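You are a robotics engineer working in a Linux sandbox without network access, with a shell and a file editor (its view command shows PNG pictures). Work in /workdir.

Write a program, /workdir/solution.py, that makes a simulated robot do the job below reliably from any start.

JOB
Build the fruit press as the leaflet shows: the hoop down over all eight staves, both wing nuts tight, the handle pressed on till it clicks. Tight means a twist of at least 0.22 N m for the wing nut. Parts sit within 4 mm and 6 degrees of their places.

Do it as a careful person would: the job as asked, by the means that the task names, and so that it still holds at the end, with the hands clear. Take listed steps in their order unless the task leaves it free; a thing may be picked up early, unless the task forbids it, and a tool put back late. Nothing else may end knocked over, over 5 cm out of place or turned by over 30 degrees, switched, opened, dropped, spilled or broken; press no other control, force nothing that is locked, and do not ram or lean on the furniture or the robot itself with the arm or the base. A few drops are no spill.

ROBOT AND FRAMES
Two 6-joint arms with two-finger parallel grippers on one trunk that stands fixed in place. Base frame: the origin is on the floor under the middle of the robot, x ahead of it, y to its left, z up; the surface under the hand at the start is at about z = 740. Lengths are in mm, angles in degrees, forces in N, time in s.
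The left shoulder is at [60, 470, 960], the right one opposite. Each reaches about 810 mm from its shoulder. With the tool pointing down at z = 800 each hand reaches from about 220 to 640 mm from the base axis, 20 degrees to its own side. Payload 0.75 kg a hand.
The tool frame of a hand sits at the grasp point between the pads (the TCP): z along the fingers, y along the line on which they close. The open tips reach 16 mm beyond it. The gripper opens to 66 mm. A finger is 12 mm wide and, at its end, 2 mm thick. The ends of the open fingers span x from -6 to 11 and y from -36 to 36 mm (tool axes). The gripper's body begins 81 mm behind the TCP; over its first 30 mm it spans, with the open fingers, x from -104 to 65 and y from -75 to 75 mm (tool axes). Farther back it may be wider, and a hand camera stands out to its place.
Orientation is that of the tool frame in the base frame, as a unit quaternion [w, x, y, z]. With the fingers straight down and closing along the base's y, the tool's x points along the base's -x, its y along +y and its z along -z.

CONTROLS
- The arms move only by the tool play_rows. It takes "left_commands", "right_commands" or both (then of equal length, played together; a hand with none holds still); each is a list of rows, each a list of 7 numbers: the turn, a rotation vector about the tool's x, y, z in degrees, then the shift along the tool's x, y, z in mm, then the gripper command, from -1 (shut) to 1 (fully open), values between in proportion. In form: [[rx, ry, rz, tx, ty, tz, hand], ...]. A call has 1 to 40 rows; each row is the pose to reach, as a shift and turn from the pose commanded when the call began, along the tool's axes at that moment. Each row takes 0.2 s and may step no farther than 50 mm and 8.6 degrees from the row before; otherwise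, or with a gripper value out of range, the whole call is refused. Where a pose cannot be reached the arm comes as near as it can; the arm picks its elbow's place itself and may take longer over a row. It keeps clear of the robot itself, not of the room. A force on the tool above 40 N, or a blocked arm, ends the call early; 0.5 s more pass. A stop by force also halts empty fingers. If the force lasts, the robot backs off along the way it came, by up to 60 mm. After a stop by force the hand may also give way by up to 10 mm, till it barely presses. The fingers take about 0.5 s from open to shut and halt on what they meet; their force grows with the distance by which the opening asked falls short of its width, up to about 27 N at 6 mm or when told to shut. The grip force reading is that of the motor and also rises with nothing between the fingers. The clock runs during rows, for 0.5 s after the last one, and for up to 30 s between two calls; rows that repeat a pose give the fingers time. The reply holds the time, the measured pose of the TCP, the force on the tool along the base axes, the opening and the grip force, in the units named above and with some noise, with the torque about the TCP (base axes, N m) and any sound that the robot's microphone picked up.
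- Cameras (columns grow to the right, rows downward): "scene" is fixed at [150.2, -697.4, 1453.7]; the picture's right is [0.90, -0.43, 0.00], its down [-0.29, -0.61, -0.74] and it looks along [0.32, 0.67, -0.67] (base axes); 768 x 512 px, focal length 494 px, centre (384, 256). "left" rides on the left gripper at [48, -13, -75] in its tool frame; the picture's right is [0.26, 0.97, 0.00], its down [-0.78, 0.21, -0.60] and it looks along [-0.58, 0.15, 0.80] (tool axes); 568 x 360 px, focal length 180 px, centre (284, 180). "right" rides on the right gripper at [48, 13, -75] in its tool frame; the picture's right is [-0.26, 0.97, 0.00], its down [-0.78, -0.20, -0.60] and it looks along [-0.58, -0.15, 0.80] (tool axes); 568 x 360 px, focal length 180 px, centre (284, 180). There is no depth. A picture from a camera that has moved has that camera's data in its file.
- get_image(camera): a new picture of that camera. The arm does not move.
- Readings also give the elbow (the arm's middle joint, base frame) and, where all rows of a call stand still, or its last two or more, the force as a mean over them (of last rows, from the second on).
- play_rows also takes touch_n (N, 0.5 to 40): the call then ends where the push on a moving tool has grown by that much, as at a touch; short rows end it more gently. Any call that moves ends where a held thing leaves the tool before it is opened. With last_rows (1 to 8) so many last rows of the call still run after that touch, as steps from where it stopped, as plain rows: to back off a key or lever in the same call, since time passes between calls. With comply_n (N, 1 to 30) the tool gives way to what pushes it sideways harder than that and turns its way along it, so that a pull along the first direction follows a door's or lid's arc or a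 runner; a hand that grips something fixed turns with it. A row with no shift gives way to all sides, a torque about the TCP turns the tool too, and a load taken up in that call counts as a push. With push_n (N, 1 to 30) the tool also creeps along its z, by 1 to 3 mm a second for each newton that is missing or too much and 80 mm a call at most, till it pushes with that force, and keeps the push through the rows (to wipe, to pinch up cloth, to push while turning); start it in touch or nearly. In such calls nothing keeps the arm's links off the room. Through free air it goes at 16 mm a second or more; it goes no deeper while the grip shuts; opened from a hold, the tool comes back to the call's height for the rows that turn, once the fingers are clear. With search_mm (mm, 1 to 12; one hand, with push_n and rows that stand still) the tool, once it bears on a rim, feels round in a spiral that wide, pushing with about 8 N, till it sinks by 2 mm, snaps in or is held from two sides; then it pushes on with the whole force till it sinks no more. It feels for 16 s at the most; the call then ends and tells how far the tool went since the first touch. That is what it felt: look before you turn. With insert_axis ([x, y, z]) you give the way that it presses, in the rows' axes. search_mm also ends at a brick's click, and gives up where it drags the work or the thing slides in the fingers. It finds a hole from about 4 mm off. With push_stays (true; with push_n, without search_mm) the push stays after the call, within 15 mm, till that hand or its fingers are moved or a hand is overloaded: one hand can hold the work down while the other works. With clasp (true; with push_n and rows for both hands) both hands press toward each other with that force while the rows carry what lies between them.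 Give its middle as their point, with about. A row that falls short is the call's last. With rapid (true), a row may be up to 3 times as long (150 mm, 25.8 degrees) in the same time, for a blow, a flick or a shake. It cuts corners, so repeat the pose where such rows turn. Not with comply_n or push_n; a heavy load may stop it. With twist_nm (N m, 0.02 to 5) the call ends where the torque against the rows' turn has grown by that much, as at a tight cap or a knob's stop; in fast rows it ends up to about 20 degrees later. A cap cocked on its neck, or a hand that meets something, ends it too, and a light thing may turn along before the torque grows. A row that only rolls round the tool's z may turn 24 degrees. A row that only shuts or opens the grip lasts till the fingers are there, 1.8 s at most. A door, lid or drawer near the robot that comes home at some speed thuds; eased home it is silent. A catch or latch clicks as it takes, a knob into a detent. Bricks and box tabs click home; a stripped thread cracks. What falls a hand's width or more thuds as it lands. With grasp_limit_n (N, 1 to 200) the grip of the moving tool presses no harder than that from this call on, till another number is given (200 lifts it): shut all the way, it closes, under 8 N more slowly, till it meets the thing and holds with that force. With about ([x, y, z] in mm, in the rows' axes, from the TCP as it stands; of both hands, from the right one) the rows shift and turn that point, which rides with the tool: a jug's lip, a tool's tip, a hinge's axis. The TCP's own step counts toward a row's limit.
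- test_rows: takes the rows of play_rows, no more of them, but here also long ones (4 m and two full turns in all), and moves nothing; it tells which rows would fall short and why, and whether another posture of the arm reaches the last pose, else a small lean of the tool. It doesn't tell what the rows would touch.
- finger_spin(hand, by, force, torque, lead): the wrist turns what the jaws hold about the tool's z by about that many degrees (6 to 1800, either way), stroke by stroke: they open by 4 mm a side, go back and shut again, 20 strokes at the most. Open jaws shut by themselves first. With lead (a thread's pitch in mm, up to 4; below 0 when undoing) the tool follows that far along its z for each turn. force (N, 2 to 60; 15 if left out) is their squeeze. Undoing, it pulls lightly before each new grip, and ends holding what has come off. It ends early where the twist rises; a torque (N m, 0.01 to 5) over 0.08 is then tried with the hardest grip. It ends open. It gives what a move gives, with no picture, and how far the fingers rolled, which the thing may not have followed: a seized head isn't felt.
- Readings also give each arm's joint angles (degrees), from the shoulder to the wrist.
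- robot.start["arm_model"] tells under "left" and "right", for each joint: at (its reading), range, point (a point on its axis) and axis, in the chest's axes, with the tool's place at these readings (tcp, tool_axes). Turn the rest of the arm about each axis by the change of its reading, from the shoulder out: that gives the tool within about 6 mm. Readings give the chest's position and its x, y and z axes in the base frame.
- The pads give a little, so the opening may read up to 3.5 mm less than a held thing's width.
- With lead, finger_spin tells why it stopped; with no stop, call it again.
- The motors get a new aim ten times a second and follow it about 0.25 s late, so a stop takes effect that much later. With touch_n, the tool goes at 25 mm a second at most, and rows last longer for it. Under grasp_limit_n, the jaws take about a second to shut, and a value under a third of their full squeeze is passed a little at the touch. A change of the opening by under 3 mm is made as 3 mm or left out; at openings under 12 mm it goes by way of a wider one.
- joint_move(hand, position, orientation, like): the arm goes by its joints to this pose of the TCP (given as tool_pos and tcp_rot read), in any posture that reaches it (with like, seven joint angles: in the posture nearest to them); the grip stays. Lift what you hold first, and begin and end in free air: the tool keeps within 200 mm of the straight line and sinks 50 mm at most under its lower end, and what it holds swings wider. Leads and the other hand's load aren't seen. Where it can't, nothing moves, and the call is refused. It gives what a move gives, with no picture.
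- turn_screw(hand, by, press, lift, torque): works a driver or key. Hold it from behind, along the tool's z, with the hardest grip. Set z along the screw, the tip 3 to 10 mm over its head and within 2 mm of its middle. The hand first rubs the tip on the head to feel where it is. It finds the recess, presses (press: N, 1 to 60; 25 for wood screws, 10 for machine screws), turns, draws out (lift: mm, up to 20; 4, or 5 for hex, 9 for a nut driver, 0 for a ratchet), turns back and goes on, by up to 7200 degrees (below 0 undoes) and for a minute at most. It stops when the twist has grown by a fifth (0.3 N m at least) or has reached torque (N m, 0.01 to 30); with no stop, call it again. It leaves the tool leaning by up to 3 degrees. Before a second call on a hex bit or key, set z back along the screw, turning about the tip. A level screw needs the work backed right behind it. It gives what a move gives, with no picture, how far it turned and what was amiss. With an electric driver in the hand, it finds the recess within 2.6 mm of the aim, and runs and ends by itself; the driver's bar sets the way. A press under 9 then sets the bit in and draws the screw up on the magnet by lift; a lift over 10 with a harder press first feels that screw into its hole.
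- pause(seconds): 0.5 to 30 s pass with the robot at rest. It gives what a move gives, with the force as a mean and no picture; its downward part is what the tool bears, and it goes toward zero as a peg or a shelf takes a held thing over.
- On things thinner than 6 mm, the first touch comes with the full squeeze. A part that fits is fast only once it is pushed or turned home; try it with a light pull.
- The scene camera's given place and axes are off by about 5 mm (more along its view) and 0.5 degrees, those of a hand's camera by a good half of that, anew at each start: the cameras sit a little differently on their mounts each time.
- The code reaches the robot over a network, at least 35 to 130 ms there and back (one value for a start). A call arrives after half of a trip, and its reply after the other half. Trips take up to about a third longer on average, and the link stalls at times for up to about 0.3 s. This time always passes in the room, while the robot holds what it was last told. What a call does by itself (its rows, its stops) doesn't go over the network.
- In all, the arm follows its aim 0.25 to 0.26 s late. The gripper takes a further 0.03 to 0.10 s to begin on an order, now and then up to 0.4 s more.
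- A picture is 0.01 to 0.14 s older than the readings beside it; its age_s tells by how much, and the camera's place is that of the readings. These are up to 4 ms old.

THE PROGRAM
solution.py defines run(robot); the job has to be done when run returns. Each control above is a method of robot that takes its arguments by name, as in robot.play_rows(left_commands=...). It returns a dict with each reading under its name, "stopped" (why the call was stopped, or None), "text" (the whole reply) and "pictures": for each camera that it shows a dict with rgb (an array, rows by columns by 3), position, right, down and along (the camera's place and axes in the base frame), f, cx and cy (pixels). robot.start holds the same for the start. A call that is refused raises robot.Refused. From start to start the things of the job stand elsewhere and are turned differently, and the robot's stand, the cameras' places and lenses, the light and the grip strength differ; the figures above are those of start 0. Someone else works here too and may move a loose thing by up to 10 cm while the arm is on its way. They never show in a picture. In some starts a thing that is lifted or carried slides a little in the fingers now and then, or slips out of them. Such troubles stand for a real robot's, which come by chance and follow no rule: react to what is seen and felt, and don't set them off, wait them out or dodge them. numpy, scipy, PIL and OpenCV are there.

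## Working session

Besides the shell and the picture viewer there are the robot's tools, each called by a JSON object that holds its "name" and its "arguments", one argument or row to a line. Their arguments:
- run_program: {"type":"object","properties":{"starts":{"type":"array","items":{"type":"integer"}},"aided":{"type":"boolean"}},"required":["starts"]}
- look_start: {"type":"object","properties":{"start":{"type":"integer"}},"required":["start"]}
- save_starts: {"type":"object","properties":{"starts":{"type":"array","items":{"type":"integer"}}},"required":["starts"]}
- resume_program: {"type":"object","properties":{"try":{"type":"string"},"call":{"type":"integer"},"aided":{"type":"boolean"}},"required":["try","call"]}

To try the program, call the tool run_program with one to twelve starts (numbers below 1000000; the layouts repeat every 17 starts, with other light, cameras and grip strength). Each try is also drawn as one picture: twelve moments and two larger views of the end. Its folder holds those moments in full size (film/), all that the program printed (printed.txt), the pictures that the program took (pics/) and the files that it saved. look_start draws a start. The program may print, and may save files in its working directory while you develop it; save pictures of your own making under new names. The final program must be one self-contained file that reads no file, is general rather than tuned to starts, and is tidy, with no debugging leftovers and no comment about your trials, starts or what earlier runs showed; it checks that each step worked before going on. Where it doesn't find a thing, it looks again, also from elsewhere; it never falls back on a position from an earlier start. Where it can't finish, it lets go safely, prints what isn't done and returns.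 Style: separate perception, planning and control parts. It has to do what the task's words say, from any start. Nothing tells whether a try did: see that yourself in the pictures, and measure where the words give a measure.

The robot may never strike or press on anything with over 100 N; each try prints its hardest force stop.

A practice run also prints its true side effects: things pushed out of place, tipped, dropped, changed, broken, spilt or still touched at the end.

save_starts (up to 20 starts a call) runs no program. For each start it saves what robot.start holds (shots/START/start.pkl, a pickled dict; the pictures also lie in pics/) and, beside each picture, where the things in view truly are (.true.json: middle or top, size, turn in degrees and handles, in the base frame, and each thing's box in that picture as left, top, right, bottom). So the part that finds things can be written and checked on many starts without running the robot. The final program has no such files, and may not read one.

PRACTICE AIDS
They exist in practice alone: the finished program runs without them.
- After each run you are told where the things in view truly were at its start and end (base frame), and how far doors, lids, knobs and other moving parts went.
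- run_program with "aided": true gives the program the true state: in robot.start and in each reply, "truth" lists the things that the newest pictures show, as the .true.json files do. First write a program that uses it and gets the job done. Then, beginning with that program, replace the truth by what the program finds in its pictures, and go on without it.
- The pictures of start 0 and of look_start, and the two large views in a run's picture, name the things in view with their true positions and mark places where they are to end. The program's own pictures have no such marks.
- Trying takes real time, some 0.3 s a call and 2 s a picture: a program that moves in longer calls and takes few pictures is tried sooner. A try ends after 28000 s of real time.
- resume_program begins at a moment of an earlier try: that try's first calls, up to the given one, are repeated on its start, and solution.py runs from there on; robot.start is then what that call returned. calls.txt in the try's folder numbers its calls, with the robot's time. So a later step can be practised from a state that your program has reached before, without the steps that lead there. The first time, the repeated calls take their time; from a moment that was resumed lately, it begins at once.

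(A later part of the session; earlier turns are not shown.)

```bash
cd /workdir; ls -la . src dev runs; cat src/a_geometry.py
```

```text
.:
total 76
drwxr-xr-x  9 agent agent  4096 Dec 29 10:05 .
drwxr-xr-x 22 root  root   4096 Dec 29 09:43 ..
drwxr-xr-x  2 agent agent  4096 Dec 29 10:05 dev
drwxr-xr-x  2 agent agent  4096 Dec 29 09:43 pics
drwxr-xr-x  9 agent agent  4096 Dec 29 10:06 runs
drwxr-xr-x 19 agent agent  4096 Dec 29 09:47 shots
-rw-r--r--  1 agent agent 32827 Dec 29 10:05 solution.py
drwxr-xr-x  2 agent agent  4096 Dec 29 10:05 src
drwxr-xr-x  3 agent agent  4096 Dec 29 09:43 start0
drwxr-xr-x  2 agent agent  4096 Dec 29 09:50 v

dev:
total 96
drwxr-xr-x 2 agent agent 4096 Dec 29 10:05 .
drwxr-xr-x 9 agent agent 4096 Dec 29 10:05 ..
-rw-r--r-- 1 agent agent 4233 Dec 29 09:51 base.py
-rwxr-xr-x 1 agent agent  184 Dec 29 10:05 build.sh
-rw-r--r-- 1 agent agent 2314 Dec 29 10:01 c_finger.py
-rw-r--r-- 1 agent agent 3349 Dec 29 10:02 c_foot.py
-rw-r--r-- 1 agent agent 1180 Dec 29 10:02 c_foot2.py
-rw-r--r-- 1 agent agent 1028 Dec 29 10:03 c_foot3.py
-rw-r--r-- 1 agent agent 4545 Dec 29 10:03 c_rest.py
-rw-r--r-- 1 agent agent 3631 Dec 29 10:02 calib.py
-rw-r--r-- 1 agent agent 2032 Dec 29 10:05 devtools.py
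-rw-r--r-- 1 agent agent 1590 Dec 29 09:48 e1.py
-rw-r--r-- 1 agent agent 1584 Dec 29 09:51 e2.py
-rw-r--r-- 1 agent agent 1177 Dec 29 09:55 e3.py
-rw-r--r-- 1 agent agent 2375 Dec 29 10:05 e4.py
-rw-r--r-- 1 agent agent 1222 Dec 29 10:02 foot.par
-rw-r--r-- 1 agent agent 5598 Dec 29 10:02 foot2.par
-rw-r--r-- 1 agent agent 1171 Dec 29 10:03 foot3.par
-rw-r--r-- 1 agent agent  625 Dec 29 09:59 lib.py
-rw-r--r-- 1 agent agent  839 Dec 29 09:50 mont.py
-rw-r--r-- 1 agent agent  491 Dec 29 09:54 zoom.py

runs:
total 36
drwxr-xr-x 9 agent agent 4096 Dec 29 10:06 .
drwxr-xr-x 9 agent agent 4096 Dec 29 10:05 ..
drwxr-xr-x 3 agent agent 4096 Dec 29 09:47 002_start8
drwxr-xr-x 4 agent agent 4096 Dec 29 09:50 003_start0
drwxr-xr-x 4 agent agent 4096 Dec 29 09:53 004_start1
drwxr-xr-x 4 agent agent 4096 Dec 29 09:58 005_start0
drwxr-xr-x 4 agent agent 4096 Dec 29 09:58 005_start9
drwxr-xr-x 4 agent agent 4096 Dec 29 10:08 006_start12
drwxr-xr-x 4 agent agent 4096 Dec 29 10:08 006_start13

src:
total 48
drwxr-xr-x 2 agent agent  4096 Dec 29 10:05 .
drwxr-xr-x 9 agent agent  4096 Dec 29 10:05 ..
-rw-r--r-- 1 agent agent  4494 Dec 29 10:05 a_geometry.py
-rw-r--r-- 1 agent agent  3419 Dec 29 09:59 b_shapes.py
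-rw-r--r-- 1 agent agent  4564 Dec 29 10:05 c_parts.py
-rw-r--r-- 1 agent agent 12671 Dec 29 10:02 d_view.py
-rw-r--r-- 1 agent agent  3272 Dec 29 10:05 h_control.py
"""Builds the fruit press: strainer, eight staves, hoop, head, wing nuts, handle.

Lengths are in mm, angles in degrees, poses are 4 x 4 matrices.  The file has
five parts: geometry, perception, planning, control, and the job's steps.
"""
import itertools
import re

import cv2
import numpy as np
from scipy.spatial.transform import Rotation

# =============================================================================
# Geometry: poses, the arms, and the shapes of the parts
# =============================================================================

HANDS = ("left", "right")
TABLE_Z = 740.0
UP = np.array([0.0, 0.0, 1.0])
inv = np.linalg.inv
norm = np.linalg.norm


def pose(rotation=np.eye(3), position=(0, 0, 0)):
    matrix = np.eye(4)
    matrix[:3, :3], matrix[:3, 3] = rotation, position
    return matrix


def shift(x=0.0, y=0.0, z=0.0):
    return pose(position=(x, y, z))


def turn(vector):
    return pose(Rotation.from_rotvec(np.array(vector, float), degrees=True).as_matrix())


def rot_x(angle):
    return turn((angle, 0, 0))


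def rot_y(angle):
    return turn((0, angle, 0))


def rot_z(angle):
    return turn((0, 0, angle))


def turn_of(matrix):
    return Rotation.from_matrix(matrix[:3, :3]).as_rotvec(degrees=True)


def apply(matrix, points):
    return np.asarray(points, float) @ matrix[:3, :3].T + matrix[:3, 3]


def unit(vector):
    return vector / np.maximum(norm(vector, axis=-1, keepdims=True), 1e-9)


def heading(vector):
    return np.degrees(np.arctan2(vector[1], vector[0]))


def wrap(angle, period=360.0):
    return (angle + period / 2) % period - period / 2


def angle_between(a, b):
    return np.degrees(np.arccos(np.clip(unit(a) @ unit(b), -1, 1)))


def swing(source, target):
    """The least turn that takes one direction to another."""
    return turn(unit(np.cross(source, target)) * angle_between(source, target))


def on_table(x, y, yaw=0.0):
    return shift(x, y, TABLE_Z) @ rot_z(yaw)


def twist(matrix):
    """A small pose change as six numbers: shift, then turn."""
    return np.r_[matrix[:3, 3], turn_of(matrix)]


def untwist(vector):
    return pose(turn(vector[3:])[:3, :3], vector[:3])


def between(first, second, share):
    return first @ untwist(share * twist(inv(first) @ second))


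SHOULDER = {"left": np.array([60.0, 470.0, 960.0]), "right": np.array([60.0, -470.0, 960.0])}
SENSE = {"left": -1, "right": 1}
UPPER_ARM, FOREARM, WRIST, CRANK = 305.85, 300.0, 199.8, 11.227
JOINT_RANGE = np.array([[-170, 170], [-100, 68], [2, 170], [-170, 170], [-100, 122], [-171, 171.0]])
FULL_REACH = 598.0
POINTING_DOWN = pose(np.diag([-1.0, 1.0, -1.0]))


def other(hand):
    return HANDS[hand == "left"]


def forward(hand, joints):
    sense = SENSE[hand]
    elbow = shift(*SHOULDER[hand]) @ rot_z(sense * joints[0]) @ rot_y(joints[1] + CRANK) @ shift(z=UPPER_ARM)
    wrist = elbow @ rot_y(joints[2] - CRANK) @ shift(z=FOREARM) @ rot_z(sense * joints[3])
    return wrist @ rot_y(joints[4]) @ rot_z(sense * joints[5]) @ shift(z=WRIST)


def stretch(hand, tool):
    """The distance from the shoulder to the wrist."""
    return norm(tool[:3, 3] - WRIST * tool[:3, 2] - SHOULDER[hand])


def inverse(hand, tool):
    """The joint angles for a tool pose with the elbow up; beyond reach, those of the straight arm."""
    sense = SENSE[hand]
    wrist = tool[:3, 3] - WRIST * tool[:3, 2] - SHOULDER[hand]
    bend = np.arccos(np.clip((wrist @ wrist - UPPER_ARM ** 2 - FOREARM ** 2) / (2 * UPPER_ARM * FOREARM), -1, 1))
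    lean = np.degrees(np.arctan2(norm(wrist[:2]), wrist[2])
                      - np.arctan2(FOREARM * np.sin(bend), UPPER_ARM + FOREARM * np.cos(bend)))
    local = (rot_z(heading(wrist)) @ rot_y(lean + np.degrees(bend))).T @ tool
    return np.array([sense * heading(wrist), lean - CRANK, np.degrees(bend) + CRANK, sense * heading(local[:2, 2]),
                     np.degrees(np.arccos(np.clip(local[2, 2], -1, 1))), sense * heading(local[2, :2] * (-1, 1))])


def reachable(hand, tool, slack=0.0):
    joints = inverse(hand, tool)
    return bool(stretch(hand, tool) <= FULL_REACH - slack and joints[4] > 12
                and (joints > JOINT_RANGE[:, 0]).all() and (joints < JOINT_RANGE[:, 1]).all())


def outward(hand, point, lean=0.0, roll=0.0):
    """The tool at a point, pointing down but leaning away from its shoulder, then rolled."""
    away = heading(np.asarray(point, float) - SHOULDER[hand])
    return shift(*point) @ rot_z(away) @ rot_y(-lean) @ POINTING_DOWN @ rot_z(roll)
```

```bash
cd /workdir; cat src/b_shapes.py src/c_parts.py
```

```text
def loft(*rings):
    """A closed body through polygons that run counter-clockwise, seen from the last."""
    count = len(rings[0])
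    faces = [list(range(count))[::-1], [count * (len(rings) - 1) + i for i in range(count)]]
    for level in range(len(rings) - 1):
        faces += band(level * count, (level + 1) * count, count)
    return np.vstack(rings).astype(float), faces


def band(first, second, count):
    return [[first + i, first + (i + 1) % count, second + (i + 1) % count, second + i] for i in range(count)]


def circle(radius, z, count, phase=0.0):
    angles = np.radians(phase + 360.0 * np.arange(count) / count)
    return np.c_[radius * np.cos(angles), radius * np.sin(angles), np.full(count, z)]


def lathe(profile, count=24, phase=0.0):
    """A turned body; the profile lists (radius, z) from its underside round to its top."""
    return loft(*[circle(radius, z, count, phase) for radius, z in profile])


def ring(profile, count=48):
    vertices = np.vstack([circle(radius, z, count) for radius, z in profile])
    levels = len(profile)
    return vertices, [f for k in range(levels) for f in band(k * count, (k + 1) % levels * count, count)]


def prism(outline, low, high):
    return loft([(x, y, low) for x, y in outline], [(x, y, high) for x, y in outline])


def box(x0, x1, y0, y1, z0, z1):
    return prism([(x0, y0), (x1, y0), (x1, y1), (x0, y1)], z0, z1)


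def placed(matrix, body):
    return apply(matrix, body[0]), body[1]


class Shape:
    """A part's surface as coloured bodies, with points strung along its edges."""

    def __init__(self, bodies, spacing=2.5):
        self.vertices = np.vstack([body[0] for _, body in bodies])
        self.colours = sorted({colour for colour, _ in bodies})
        self.hulls, triangles, sides, start = [], [], {}, 0
        for colour, (vertices, faces) in bodies:
            self.hulls.append(slice(start, start + len(vertices)))
            for face in faces:
                corners = vertices[face]
                normal = unit(np.cross(corners, np.roll(corners, -1, 0)).sum(0))
                face = [start + i for i in face]
                tint = self.colours.index(colour)
                triangles += [(face[0], face[k], face[k + 1], tint) for k in range(1, len(face) - 1)]
                for a, b in zip(face, face[1:] + face[:1]):
                    sides.setdefault((min(a, b), max(a, b), tint), []).append(normal)
            start += len(vertices)
        self.triangles, self.triangle_tint = np.array(triangles)[:, :3], np.array(triangles)[:, 3]
        ends = np.array(list(sides))
        normals = np.array([pair[:2] for pair in sides.values()])
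        spans = self.vertices[ends[:, 1]] - self.vertices[ends[:, 0]]
        counts = np.round(norm(spans, axis=1) / spacing + 0.2).astype(int)
        edge = np.repeat(np.arange(len(ends)), counts)
        self.share = np.concatenate([(np.arange(n) + 0.5) / max(n, 1) for n in counts])
        self.ends = ends[edge, :2]
        self.points = self.vertices[ends[edge, 0]] + spans[edge] * self.share[:, None]
        self.steps = spans[edge] / counts[edge, None]
        self.normals, self.tint = normals[edge], ends[edge, 2]
        self.sharp = (self.normals[:, 0] * self.normals[:, 1]).sum(1) < np.cos(np.radians(35))
        self.centre = (self.vertices.min(0) + self.vertices.max(0)) / 2
        self.radius = norm(self.vertices - self.centre, axis=1).max()


def finger_shape(side):
    tip = [(-1.9, 0, 16.2), (8.1, 0, 16.7), (8.1, 1.6, 16.7), (-1.9, 1.6, 16.2)]
    root = [(-26.6, 6.8, -55), (22.3, 7.3, -55), (22.3, 34.2, -55), (-25, 24, -55)]
    bodies = [loft(root, tip), box(-17.8, 21.5, 7.1, 27, -85, -55),
              placed(shift(17.8, 0, -49) @ rot_x(-90), lathe([(9.4, 7.7), (9.4, 26.5)], 16))]
    if side < 0:
        bodies = [(vertices * (1, -1, 1), [face[::-1] for face in faces]) for vertices, faces in bodies]
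    return bodies


FINGERS = {side: Shape([("black", body) for body in finger_shape(side)]) for side in (1, -1)}


def fingers_at(tool, gap):
    return [(FINGERS[side], tool @ shift(y=side * gap / 2)) for side in (1, -1)]


def jaws_shape(gap):
    return Shape([("black", placed(shift(y=side * gap / 2), body))
                  for side in (1, -1) for body in finger_shape(side)], 1.5)


POST_X, POST_TOP, SHOULDER_Z, RIM_RADIUS, RIM_TOP = 100.8, 211.0, 185.8, 82.4, 61.6
FLOOR_Z, WALL_TOP, POCKET_RADIUS = 49.8, 65.8, 55.2


def foot_shape():
    def octagon(profile):
        return placed(rot_z(22.5), ring([(r / np.cos(np.pi / 8), z) for r, z in profile], 8))

    def wedge(inner, outer, half, z):
        return [(inner, -0.3, z), (outer, -half, z), (outer, half, z), (inner, 0.3, z)]

    def pad(inner, outer, half, z):
        return [(inner, -half, z), (outer, -half, z), (outer, half, z), (inner, half, z)]

    def spout(y, half, low, high):
        return [(-half, y, low), (half, y, low), (half, y, high), (-half, y, high)]

    red = [lathe([(75.9, 36.1), (85.4, 49.2), (85.4, RIM_TOP), (79.3, RIM_TOP), (79.3, FLOOR_Z)], 48),
           octagon([(49.9, FLOOR_Z), (49.9, 62.4), (48.2, WALL_TOP), (46.3, WALL_TOP), (46.3, FLOOR_Z)]),
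           octagon([(64.6, FLOOR_Z), (64.6, WALL_TOP), (62.8, WALL_TOP), (60.5, 62.1), (60.5, FLOOR_Z)]),
           loft(spout(-81.4, 16, 42, 59.4), spout(-112.6, 7.1, 42.5, 47))]
    red += [placed(rot_z(22.5 + 45 * k), loft(wedge(48.3, 63.1, 6.7, 61.8), wedge(51.4, 63.6, 5.4, WALL_TOP)))
            for k in range(8)]
    red += [placed(rot_z(45 + 90 * k), loft(pad(89.4, 107.2, 9.3, 3), pad(54.5, 75.8, 12.2, 38))) for k in range(4)]
    red += [placed(rot_z(a), box(82.4, 114, -12.9, 12.9, 41.5, 59.1)) for a in (0, 180)]
    pads = [placed(rot_z(45 + 90 * k) @ shift(98.5), lathe([(14.1, 0), (14.1, 3)], 16)) for k in range(4)]
    post = lathe([(7, 59.1), (7, SHOULDER_Z), (4, SHOULDER_Z), (4, POST_TOP - 1), (3, POST_TOP)], 16)
    return Shape([("red", body) for body in red] + [("black", body) for body in pads]
                 + [("steel", placed(shift(x), post)) for x in (POST_X, -POST_X)])


def rack_shape():
    walls = [box(x - 21.9, x + 21.9, y + side * 10 - 3.3, y + side * 10 + 3.3, 11.5, 26)
             for x, y in RACK_SLOTS for side in (1, -1)]
    return Shape([("wood", body) for body in [box(-64.7, 64.7, -94.7, 94.7, 0, 11.5), *walls]])


def head_shape():
    spindle = lathe([(7.3, 10.2), (7.3, PEG_ROOT), (4.9, PEG_ROOT), (4.9, 117.3), (3.4, PEG_TOP)], 16)
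    holes = [("hole", placed(shift(x), lathe([(4.6, BAR_TOP - 0.1), (4.6, BAR_TOP + 0.1)], 12)))
             for x in (POST_X, -POST_X)]
    return Shape([("wood", lathe([(46, 0), (46, 10.2)], 40)), ("red", box(-116, 116, -13.8, 13.8, BAR_LOW, BAR_TOP)),
                  ("red", lathe([(13.8, 48.5), (13.8, 75.1)])), ("steel", spindle), *holes])


def nut_shape():
    wing = prism([(8.7, 0.1), (13.6, 3.7), (20.9, 12.2), (19.8, 21.8), (13.1, 21.7), (5.2, 11.9)], -1.8, 1.8)
    return Shape([("brass", ring([(5.3, 0), (9, 0), (9, 12.1), (3.6, 12.1)], 16))]
                 + [("brass", placed(rot_z(a) @ rot_x(90), wing)) for a in (0, 180)], 1.5)


def handle_shape():
    def section(scale, y):
        corners = [(-5, -6), (5, -6), (7, -4), (7, 4), (5, 6), (-5, 6), (-7, 4), (-7, -4)]
        return [(x * scale, y, 10 + z * scale) for x, z in corners]

    bar = loft(section(0.75, 55), section(1, 53), section(1, -53), section(0.75, -55))
    return Shape([("black", lathe([(12.9, 0), (12.9, 19.5), (6.5, 23)], 20)), ("black", bar)], 2.0)


RACK_SLOTS = [(x, y) for x in (-35, 35) for y in (-75, -25, 25, 75)]
BAR_LOW, BAR_TOP, PEG_ROOT, PEG_TOP = 49.7, 62.5, 105.3, 121.0
FOOT, RACK, HEAD, NUT, HANDLE = foot_shape(), rack_shape(), head_shape(), nut_shape(), handle_shape()
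STAVE = Shape([("wood", box(-17, 17, -5, 5, 0, 100))], 2.0)
HOOP = Shape([("black", ring([(66, 0), (69.5, 0), (69.5, 18), (51.3, 18), (51.3, 15)]))])
DISC = Shape([("steel", lathe([(44.5, 0), (44.5, 2)], 40)), ("steel", lathe([(7, 2), (7, 25), (6, 26)], 16))])
```

```bash
cd /workdir; cat src/d_view.py src/h_control.py
```

```text
# =============================================================================
# Perception: pictures, and the fitting of shapes to them
# =============================================================================

def ramp(value, low, high):
    return np.clip((value - low) / (high - low), 0, 1)


def camera_of(picture):
    axes = np.c_[picture["right"], picture["down"], picture["along"]]
    return pose(Rotation.from_matrix(axes).as_matrix(), picture["position"])


def sample(image, pixels):
    pixels = pixels.astype(np.float32)
    return cv2.remap(image, pixels[..., 0], pixels[..., 1], cv2.INTER_LINEAR, borderMode=cv2.BORDER_REPLICATE)


class View:
    """One picture with its camera, its gradients and a map of each colour."""

    def __init__(self, picture, camera=None, tool=None, gap=None):
        self.camera = camera_of(picture) if camera is None else camera
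        self.tool, self.gap = tool, gap
        self.f = picture["f"]
        self.middle = np.array([picture["cx"], picture["cy"]]) - 0.5
        self.rgb = np.asarray(picture["rgb"], np.float32)
        self.size = self.rgb.shape[:2]
        smooth = cv2.GaussianBlur(self.rgb, (0, 0), 0.6)
        level = 45 + 0.5 * cv2.GaussianBlur(self.rgb.max(2), (0, 0), 2.0)[..., None]
        self.slopes = [cv2.Scharr(smooth, -1, dx, 1 - dx, scale=1 / 32) / level for dx in (1, 0)]
        self.hidden = np.zeros(self.size, np.uint8)
        if tool is not None:
            self.hide(fingers_at(tool, gap), 3)
        self.cues = self._colour_maps(smooth)

    def _colour_maps(self, smooth):
        rows, columns = np.mgrid[0:self.size[0]:4, 0:self.size[1]:4]
        spots = self.on_plane(np.stack([columns, rows], -1), TABLE_Z)
        colours = smooth[rows, columns]
        plain = (self.hidden[rows, columns] == 0) & (np.ptp(colours, axis=-1) < 0.4 * colours.max(-1))
        table = plain & (np.abs(spots[..., 0] - 460) < 200) & (np.abs(spots[..., 1]) < 560)
        chosen = colours[table if table.sum() > 200 else self.hidden[rows, columns] == 0]
        chosen = chosen[chosen.sum(1) >= np.percentile(chosen.sum(1), 35)]
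        self.balanced = smooth / np.maximum(np.median(chosen, axis=0), 1)
        r, g, b = cv2.split(self.balanced.astype(np.float32))
        redness, yellowness = (r - g) / (r + g + 0.08), (g - b) / (g + b + 0.08)
        yellow = ramp(yellowness, 0.09, 0.16) * ramp(redness, 0.30, 0.22) * ramp(r, 0.15, 0.25)
        return {"red": ramp(redness, 0.16, 0.28),
                "wood": yellow * ramp(redness, 0.01, 0.05),
                "brass": yellow * ramp(yellowness, 0.16, 0.30),
                "black": ramp(np.maximum(r, g), 0.62, 0.38) * ramp(redness, 0.3, 0.2)}

    def project(self, points):
        local = apply(inv(self.camera), points)
        return self.middle + self.f * local[..., :2] / np.maximum(local[..., 2:], 1.0)

    def rays(self, pixels):
        local = (np.asarray(pixels, float) - self.middle) / self.f
        return np.concatenate([local, np.ones_like(local[..., :1])], -1) @ self.camera[:3, :3].T

    def on_plane(self, pixels, z):
        rays = self.rays(pixels)
        return self.camera[:3, 3] + rays * (z - self.camera[2, 3]) / np.minimum(rays[..., 2:], -1e-3)

    def shows(self, pixels, margin=2):
        x, y = np.round(pixels).astype(int).T
        inside = (x >= margin) & (y >= margin) & (x < self.size[1] - margin) & (y < self.size[0] - margin)
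        inside[inside] = self.hidden[y[inside], x[inside]] == 0
        return inside

    def mask(self, shape, place, colour=None):
        """The pixels that a shape, or its bodies of one colour, would cover."""
        local = apply(inv(self.camera) @ place, shape.vertices)
        pixels = np.clip(self.project(apply(place, shape.vertices)), -2e4, 2e4)
        corners = local[shape.triangles]
        facing = (np.cross(corners[:, 1] - corners[:, 0], corners[:, 2] - corners[:, 0]) * corners[:, 0]).sum(1) < 0
        facing &= corners[..., 2].min(1) > 2
        if colour is not None:
            facing &= shape.triangle_tint == shape.colours.index(colour)
        image = np.zeros(self.size, np.uint8)
        for triangle in np.round(pixels[shape.triangles[facing]] * 16).astype(np.int32):
            cv2.fillConvexPoly(image, triangle, 1, shift=4)
        return image

    def hide(self, things, margin):
        """Leaves what lies behind these things out of all later fits."""
        for shape, place in things:
            self.hidden |= cv2.dilate(self.mask(shape, place), np.ones((2 * margin + 1,) * 2, np.uint8))


def blocked(points, corners):
    """Which points lie behind any of the triangles; all in the camera's frame."""
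    normals = np.cross(corners[:, 1] - corners[:, 0], corners[:, 2] - corners[:, 0])
    offsets = (normals * corners[:, 0]).sum(1)
    corners, normals, offsets = corners[offsets < 0], normals[offsets < 0], offsets[offsets < 0]
    rays = unit(points).astype(np.float32)
    within = np.ones((len(points), len(corners)), bool)
    for k in range(3):
        within &= rays @ np.cross(corners[:, k], corners[:, (k + 1) % 3]).astype(np.float32).T < 0
    ray, face = np.nonzero(within)
    reach = offsets[face] / np.minimum((rays[ray] * normals[face]).sum(1), -1e-9)
    result = np.zeros(len(points), bool)
    result[ray[reach < norm(points[ray], axis=1) - 0.8]] = True
    return result


class Outline:
    """The edge points of a shape that a view should show, and the edges found near them."""

    def __init__(self, view, shape, place, reach, others=()):
        self.view = view
        local = inv(view.camera) @ place
        points = apply(local, shape.points)
        facing = np.einsum("nkj,nj->nk", shape.normals @ local[:3, :3].T, unit(points))
        limb = (facing[:, 0] < 0) != (facing[:, 1] < 0)
        pixels = view.project(apply(place, shape.points))
        index = np.flatnonzero((limb | shape.sharp & (facing.min(1) < 0)) & (points[:, 2] > 15) & view.shows(pixels))
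        corners = np.vstack([apply(inv(view.camera) @ at, body.vertices)[body.triangles]
                             for body, at in [(shape, place), *others]])
        self.index = index = index[~blocked(points[index], corners)]
        self.points, self.pixels = shape.points[index], pixels[index]
        self.count = len(index)
        if not self.count:
            return
        steps = view.project(apply(place, self.points + 0.1 * shape.steps[index])) - self.pixels
        self.weight = np.minimum(norm(steps, axis=1) * 10 / 3.0, 1.0)
        self.across = unit(steps[:, ::-1] * (1, -1))
        offsets = np.arange(-reach - 2, reach + 3)
        line = self.pixels[:, None] + offsets[:, None] * self.across[:, None]
        self._find_edges(line, offsets)
        self._weigh_by_colour(line, shape, place, others)

    def _find_edges(self, line, offsets):
        slope_x, slope_y = (sample(slope, line) for slope in self.view.slopes)
        nx, ny = self.across[:, 0, None, None], self.across[:, 1, None, None]
        strength = norm(slope_x * nx + slope_y * ny, axis=2)
        straight = strength - 0.7 * norm(slope_y * nx - slope_x * ny, axis=2)
        before, here, after = strength[:, 1:-3], strength[:, 2:-2], strength[:, 3:-1]
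        peak = (here > before) & (here >= after) & (sample(self.view.hidden, line[:, 2:-2]) == 0)
        self.offsets = offsets[2:-2] + 0.5 * (after - before) / np.maximum(2 * here - before - after, 1e-6) * peak
        self.merit = peak * (0.7 * ramp(straight[:, 2:-2], 0.012, 0.05) + 0.3 * ramp(straight[:, 2:-2], 0.05, 0.2))

    def _weigh_by_colour(self, line, shape, place, others):
        """An edge counts for less where the colours beside it are not the expected ones."""
        self.border = np.zeros(self.count, bool)
        for tint, colour in enumerate(shape.colours):
            mine = shape.tint[self.index] == tint
            if colour not in self.view.cues or not mine.any():
                continue
            mask = self.view.mask(shape, place, colour)
            for body, at in others:
                if colour in body.colours:
                    mask |= self.view.mask(body, at, colour)
            cue = sample(self.view.cues[colour], line[mine])
            sides = [sample(mask, (self.pixels[mine] + s * self.across[mine])[:, None]) for s in (-2.0, 2.0)]
            for covered, seen in zip(sides, (cue[:, :-4], cue[:, 4:])):
                self.merit[mine] *= np.where(covered > 0, 0.15 + 0.85 * seen, 1 - 0.7 * seen)
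            self.border[mine] = (sides[0] != sides[1])[:, 0]

    def moved(self, place):
        return ((self.view.project(apply(place, self.points)) - self.pixels) * self.across).sum(1)

    def match(self, place, blur):
        """Each point's distance to the edges near it, and how much that counts."""
        gaps = self.offsets - self.moved(place)[:, None]
        shares = self.merit * np.exp(-0.5 * (gaps / blur) ** 2)
        total = shares.sum(1)
        return (shares * gaps).sum(1) / (total + 1e-9), total / (total + 0.15) * self.weight

    def jacobian(self, place):
        local = inv(self.view.camera) @ place
        points = apply(local, self.points)
        depth = np.maximum(points[:, 2:], 1.0)
        pull = np.c_[self.across, -(self.across * points[:, :2]).sum(1, keepdims=True) / depth] * self.view.f / depth
        pull = pull @ local[:3, :3]
        return np.c_[pull, np.radians(np.cross(self.points, pull))]


def spread(place, shifts, turns, frame=None):
    """The covariance of a pose's twist, from errors along and about the axes of a frame."""
    frame = pose(position=place[:3, 3]) if frame is None else frame
    local = inv(place) @ frame
    lever = np.radians(np.cross(local[:3, :3].T, -local[:3, 3]).T)
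    mapping = np.block([[local[:3, :3], lever], [np.zeros((3, 3)), local[:3, :3]]])
    mapping = mapping * np.r_[np.broadcast_to(shifts, 3), np.broadcast_to(turns, 3)]
    return mapping @ mapping.T + 1e-6 * np.eye(6)


class Fit:
    """A shape's pose as fitted to the edges in one or more views, held by a prior."""

    def __init__(self, views, shape, prior, covariance, others=(), start=None, blurs=(3.0, 1.6, 0.8)):
        self.place = prior if start is None else start
        self.support, self.seen, self.covariance = 0.0, 0.0, covariance
        stiffness = inv(covariance)
        for blur in blurs:
            outlines = [Outline(view, shape, self.place, int(2.5 * blur) + 1, others) for view in views]
            self.outlines = outlines = [outline for outline in outlines if outline.count > 3]
            if not outlines:
                return
            for share in (1.0, 1.0, 0.9, 0.8, 0.7, 0.7):
                normal, pull = stiffness.copy(), -stiffness @ twist(inv(prior) @ self.place)
                for outline in outlines:
                    gaps, weights = outline.match(self.place, blur * share)
                    weights = weights / max(blur, 1.0) ** 2 * np.where(outline.border, 1.0, min(1.0, 1 / blur))
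                    jacobian = outline.jacobian(self.place)
                    normal += jacobian.T @ (jacobian * weights[:, None])
                    pull += jacobian.T @ (gaps * weights)
                self.place = self.place @ untwist(np.linalg.solve(normal, pull))
        self.covariance = inv(normal)
        self.seen = sum(outline.weight.sum() for outline in outlines)
        self.support = sum(outline.match(self.place, 0.7)[1].sum() for outline in outlines) / self.seen


def slide_match(view, shape, place, reach, colour):
    """Slides a shape's patch of one colour over the picture; gives the best pose and its score."""
    mask = view.mask(shape, place, colour)
    if mask.sum() < 12:
        return place, -1.0
    width = int(np.clip(0.2 * np.sqrt(mask.sum()), 2, 7))
    template = mask * 2.0 - cv2.dilate(mask, np.ones((2 * width + 1,) * 2, np.uint8))
    x, y, w, h = cv2.boundingRect((template != 0).astype(np.uint8))
    evidence = np.pad((2 * view.cues[colour] - 1) * (view.hidden == 0), reach).astype(np.float32)
    patch = template[y:y + h, x:x + w].astype(np.float32)
    scores = cv2.matchTemplate(evidence[y:y + h + 2 * reach, x:x + w + 2 * reach], patch, cv2.TM_CCORR)
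    steps = np.arange(-reach, reach + 1) / reach
    scores = scores / np.abs(patch).sum() - 0.03 * (steps[:, None] ** 2 + steps ** 2)
    row, column = np.unravel_index(scores.argmax(), scores.shape)
    pixel = np.array([columns.mean(), rows.mean()])
    old, new = unit(view.rays(np.array([pixel, pixel + (column - reach, row - reach)])))
    distance = norm(apply(place, shape.centre) - view.camera[:3, 3])
    return shift(*(new - old) * distance) @ place, scores.max()


# =============================================================================
# Control: the arms, the grippers and the cameras
# =============================================================================

class Trouble(Exception):
    """A step did not go as it should."""


def tool_of(reply, hand):
    w, x, y, z = reply[hand + "_tcp_rot"]
    return pose(Rotation.from_quat([x, y, z, w]).as_matrix(), reply[hand + "_tool_pos"])


def straight(start, end, step=35.0, turning=7.0):
    change = twist(inv(start) @ end)
    count = int(max(1, np.ceil(norm(change[:3]) / step), np.ceil(norm(change[3:]) / turning)))
    return [between(start, end, (k + 1) / count) for k in range(count)]


class Arm:
    """One arm, in the frame of its own readings."""

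    def __init__(self, robot, hand):
        self.robot, self.hand = robot, hand
        self.read(robot.start)
        self.command, self.opening = self.tool, 66.0
        self.given_mount = inv(self.tool) @ camera_of(robot.start["pictures"][hand])
        self.mount = self.given_mount

    def read(self, reply):
        self.reply, self.tool = reply, tool_of(reply, self.hand)
        self.gap = max(reply[self.hand + "_finger_gap"], 0.0)
        self.force = np.array(reply[self.hand + "_contact_force"])

    def call(self, name, **arguments):
        try:
            reply = getattr(self.robot, name)(**arguments)
        except self.robot.Refused as refusal:
            raise Trouble(f"{name} was refused: {refusal}") from refusal
        self.read(reply)
        return reply

    def play(self, poses, **options):
        """Runs through the poses, one a row; false if the call was stopped on the way."""
        while poses:
            rows = []
            for target in poses[:40]:
                change = twist(inv(self.command) @ target)
                if rows and norm(change[3:]) > 160:
                    break
                rows.append([*change[3:].tolist(), *change[:3].tolist(), self.opening / 33.0 - 1])
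            reply = self.call("play_rows", **{self.hand + "_commands": rows}, **options)
            if reply["stopped"] or "out of reach" in reply["text"]:
                self.command = self.tool
                return False
            self.command, poses = poses[len(rows) - 1], poses[len(rows):]
        return True

    def line(self, target, step=35.0, **options):
        return self.play(straight(self.command, target, step), **options)

    def grip(self, opening, **options):
        self.opening = float(np.clip(opening, 0, 66))
        self.play([self.command] * 2, **options)
        return self.gap

    def look(self):
        picture = self.robot.get_image(camera=self.hand)["pictures"][self.hand]
        self.tool = camera_of(picture) @ inv(self.given_mount)
        return View(picture, self.tool @ self.mount, self.tool, self.gap)

    def calibrate(self, picture):
        """Finds where the camera truly sits, from the fingers in its picture."""
        view = View(picture)
        tool = view.camera @ inv(self.given_mount)
        fit = Fit([view], jaws_shape(self.gap), tool, spread(tool, (2.5, 2.5, 4), 0.3, view.camera),
                  blurs=(10, 7, 5, 3, 2, 1, 1))
        self.mount = inv(fit.place) @ view.camera
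        return fit.support
```

```bash
cd /workdir; cat dev/devtools.py dev/lib.py dev/e4.py dev/calib.py dev/build.sh
```

```text
import pickle, time
np.set_printoptions(precision=1, suppress=True, linewidth=200)
class Spy:
    """Wraps the robot: logs every call, keeps the newest truth."""
    def __init__(s, robot):
        s.r=robot; s.start=robot.start; s.Refused=robot.Refused; s.log=[]; s.truth=robot.start.get('truth'); s.n=0
    def __getattr__(s, name):
        def f(**k):
            r=getattr(s.r,name)(**k); s.n+=1
            s.log.append((name,k,{a:b for a,b in r.items() if a!='pictures'}))
            if 'truth' in r: s.truth=r['truth']
            if name=='get_image': s.pic=r
            extra=[l for l in r['text'].split('\n') if not re.match(r'(left|right)_|chest|t:|taken|(left|right) joints allow|stops so far|every row',l)]
            if extra: print('   #',s.n,name,extra)
            return r
        return f
    def save(s): pickle.dump(s.log,open('log.pkl','wb'))
def keep(view,name,**k):
    pickle.dump(dict(rgb=view.rgb.astype(np.uint8),camera=view.camera,tool=view.tool,gap=view.gap,f=view.f,middle=view.middle,**k),open(name+'.view','wb'))
def tpose(t,off=(0,0)): return on_table(*t['centre'][:2],t['yaw'])@shift(*off)
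def thing(L,name): return [t for t in L if t['name']==name]
def jline(a,target):
    q0,q1=inverse(a.hand,a.command),inverse(a.hand,target)
    assert reachable(a.hand,target),(target,q1,stretch(a.hand,target))
    for n in range(1,200):
        P=[forward(a.hand,q0+(q1-q0)*(k+1)/n) for k in range(n)]
        D=np.array([twist(inv(x)@y) for x,y in zip([a.command]+P,P)])
        if norm(D[:,:3],axis=1).max()<45 and norm(D[:,3:],axis=1).max()<8: break
    return a.play(P)
def locate(v,S,T,col,reach=30):
    cov=spread(T,6,3,v.tool)+spread(T,(2,2,0),(0,0,1))
    st=slide_match(v,S,T,reach,col)[0] if col else T
    rng=np.random.default_rng(0); best=None
    for i in range(4):
        F=Fit([v],S,T,cov,start=st@untwist(rng.normal(size=6)*[2,2,2,1.5,1.5,1.5]*(i>0)),blurs=(7,4,2.5,1.5,.8))
        if best is None or F.support>best.support: best=F
        if best.support>.6: break
    return best
import glob,pickle,json,sys,os,time
def load_src(ns, only=None):
    for f in sorted(glob.glob('/workdir/src/*.py')):
        if only and os.path.basename(f)[0] not in only: continue
        exec(compile(open(f).read(),f,'exec'),ns)
def truth(s):
    T={}
    for c in ['scene','left','right']:
        for t in json.load(open(f'/workdir/shots/{s}/pics/000_{c}.true.json'))['things']: T[(t['name'],tuple(t['centre']))]=t
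    return list(T.values())
def pic(f,cam=None):
    r=pickle.load(open(f,'rb')); P=r['pictures']
    return P[cam] if cam else list(P.values())[0]
sys.path.insert(0,'/workdir/dev')
from mont import mont
def run(robot):
    robot=Spy(robot); A={h:Arm(robot,h) for h in HANDS}
    for h in HANDS: print(h,A[h].calibrate(robot.start['pictures'][h]),A[h].mount[:3,3])
    F0=tpose(thing(robot.truth,'press foot')[0],(0,13.5)); c=F0[:3,3]
    rng=np.random.default_rng(1); n=0
    for h in HANDS: jline(A[h],outward(h,[250,-SENSE[h]*400,1080]))
    for h in HANDS:
        a=A[h]; k=0
        while k<22:
            low = k>=16
            p=np.array([rng.uniform(250,520),-SENSE[h]*rng.uniform(-40,330),rng.uniform(1000,1080)])
            if low: p=np.array([rng.uniform(280,c[0]-200),-SENSE[h]*rng.uniform(-20,60) ,rng.uniform(800,950)])
            T=outward(h,p,rng.uniform(-15,35) if not low else rng.uniform(-10,10),rng.uniform(-150,150))
            if not reachable(h,T): continue
            pc=apply(inv(T@a.mount),c+(0,0,60)); uv=180*pc[:2]/pc[2]
            if pc[2]<50 or abs(uv[0])>200 or not -140<uv[1]<-20: continue
            if k==16: jline(a,outward(h,[290,-SENSE[h]*50,1030]))
            jline(a,T); v=a.look(); keep(v,f'e_{h}_{k}',foot=F0,joints=a.reply[h+'_joint angles'],cmd=a.command); k+=1
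        jline(a,outward(h,[290,-SENSE[h]*50,1030])); jline(a,outward(h,[250,-SENSE[h]*400,1080]))
    # drag
    a=A['right']; h='right'
    ang=195; u=np.array([np.cos(np.radians(ang)),np.sin(np.radians(ang)),0])
    G=inv(F0)@shift(*(c+u*RIM_RADIUS+(0,0,RIM_TOP-9)))@rot_z(ang-90)@rot_y(15)@POINTING_DOWN@shift(-3,0,-16)
    if not reachable(h,F0@G): G=inv(F0)@shift(*(c+u*RIM_RADIUS+(0,0,RIM_TOP-9)))@rot_z(ang+90)@rot_y(-15)@POINTING_DOWN@shift(-3,0,-16)
    print(inverse(h,F0@G),stretch(h,F0@G))
    a.grip(20)
    jline(a,outward(h,[330,-100,1030])); F=F0
    for back in (80,30,15):
        T=F@G@shift(z=-back); jline(a,T) if back==80 else a.line(a.command@inv(a.tool)@T)
        v=a.look(); f=locate(v,FOOT,F,'red'); F=f.place; print(back,f.support,twist(inv(F@G)@a.tool)); keep(v,f'drag{back}')
    a.line(a.command@inv(a.tool)@F@G,10); print('at',twist(inv(F@G)@a.tool),a.force)
    print('gap',a.grip(0)); keep(a.look(),'drag0')
    for i in range(12):
        ok=a.line(shift(*(u*12))@a.command,6); print(ok,a.tool[:3,3],a.command[:3,3]-a.tool[:3,3],a.force,a.gap,thing(robot.truth,'press foot')[0]['centre'])
    keep(a.look(),'drag1')
    a.line(a.tool); a.grip(20); a.line(a.command@shift(z=-80)); robot.get_image(camera='scene')
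    robot.save()
from lib import *
load_src(globals())
np.set_printoptions(precision=2,suppress=True,linewidth=200)
def qp(r,h): q=r[h+'_tcp_rot']; return pose(Rotation.from_quat([*q[1:],q[0]]).as_matrix(), r[h+'_tool_pos'])
def draw(view,items,sc=3,box=None,gamma=.7,others=(),pad=12,maxw=None):
    im=(255*(view.rgb[:,:,::-1]/255.)**gamma).astype(np.uint8)
    os_=[Outline(view,s,T,2,[x for x in items if x[1] is not T]+list(others)) for s,T in items]
    os2=[(o,T) for o,(s,T) in zip(os_,items) if o.count]
    if box is None:
        if os2:
            P=np.vstack([o.pixels for o,T in os2]); x0,y0=np.maximum(P.min(0)-pad,0).astype(int); x1,y1=(P.max(0)+pad).astype(int)
        else: x0,y0,x1,y1=0,0,568,360
    else: x0,y0,x1,y1=box
    im=im[y0:y1,x0:x1]
    if maxw: sc=min(maxw[0]/im.shape[1],maxw[1]/im.shape[0])
    im=cv2.resize(im,None,fx=sc,fy=sc,interpolation=cv2.INTER_CUBIC)
    for o,T in os2:
        w=o.match(T,.7)[1]/np.maximum(o.weight,1e-6)
        for p,ww in zip(o.pixels,w):
            c=((p-(x0,y0)+.5)*sc-.5)*16
            cv2.circle(im,(int(c[0]),int(c[1])),14,(0,255,0) if ww>.5 else (255,0,255),-1,cv2.LINE_AA,4)
    return im
def calibrate(build,par,obs,free,blurs=(3,2,1.5,1,1,.8,.8),spacing=2.5,sig=4.,verbose=True):
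    """obs: list of dict(views, place, prior, cov, others, sub=[T...])"""
    par=dict(par); p0=dict(par); n=len(free)
    for blur in blurs:
        S=Shape(build(par),spacing)
        dV=[]
        for k in free:
            q=dict(par); q[k]+=.01
            V=np.vstack([b[0] for _,b in build(q)]); d=(V-S.vertices)/.01
            dV.append(d[S.ends[:,0]]*(1-S.share[:,None])+d[S.ends[:,1]]*S.share[:,None])
        dV=np.array(dV)
        H=np.eye(n)/sig**2; g=np.array([p0[k]-par[k] for k in free])/sig**2; sup=[]
        for o in obs:
            F=Fit(o['views'],S,o['prior'],o['cov'],o.get('others',()),start=o['place'],blurs=(blur,)); o['place']=F.place; o['fit']=F; sup.append(F.support)
            K=inv(o['cov']); A=K.copy(); a=-K@twist(inv(o['prior'])@F.place); B=np.zeros((6,n))
            for ol in F.outlines:
                gaps,w=ol.match(F.place,blur*.7); w=w/max(blur,1)**2; J=ol.jacobian(F.place)
                Jp=np.einsum('nj,knj->nk',J[:,:3],dV[:,ol.index])
                A+=J.T@(J*w[:,None]); a+=J.T@(gaps*w); B+=J.T@(Jp*w[:,None]); H+=Jp.T@(Jp*w[:,None]); g+=Jp.T@(gaps*w)
            H-=B.T@inv(A)@B; g-=B.T@inv(A)@a; o['sch']=(inv(A),a,B)
        dx=np.linalg.solve(H,g)
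        for o in obs: Ai,a,B=o['sch']; o['place']=o['place']@untwist(Ai@(a-B@dx))
        for k,d in zip(free,dx): par[k]+=d
        if verbose: print('blur',blur,'support',np.mean(sup).round(3),'step',np.abs(dx).max().round(2))
    sd=np.sqrt(np.diag(inv(H)))
    print(', '.join(f'{k}={par[k]:.1f}' for k in par)); print('weak:',{k:round(s,1) for k,s in zip(free,sd) if s>.4})
    return par
def mount_of(d,h):
    v=View(d['pictures'][h]); T=qp(d,h)
    F=Fit([v],jaws_shape(d[h+'_finger_gap']),T,spread(T,(2.5,2.5,4),.3,v.camera),blurs=(10,7,5,3,2,1,1))
    return inv(F.place)@v.camera, inv(T)@v.camera   # true, given camera in tool
_mc={}
def hview(run,name,start,gap=66):
    r=pickle.load(open(f'/workdir/runs/{run}/{name}.pkl','rb')); h=list(r['pictures'])[0]; p=r['pictures'][h]
    if (start,h) not in _mc: _mc[start,h]=mount_of(pickle.load(open(f'/workdir/shots/{start}/start.pkl','rb')),h)
    true,given=_mc[start,h]; tool=camera_of(p)@inv(given)
    v=View(p,tool@true,tool,gap); v.truth=r.get('truth'); v.hand=h
    return v
def tpose(t,off=(0,0)): return on_table(*t['centre'][:2],t['yaw'])@shift(*off)
def thing(L,name): return [t for t in L if t['name']==name]
#!/bin/bash
# build.sh [extra files...] -> solution.py
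cd /workdir; cat src/*.py "$@" > solution.py; python3 -c "import ast;ast.parse(open('solution.py').read())" && wc -l solution.py
```

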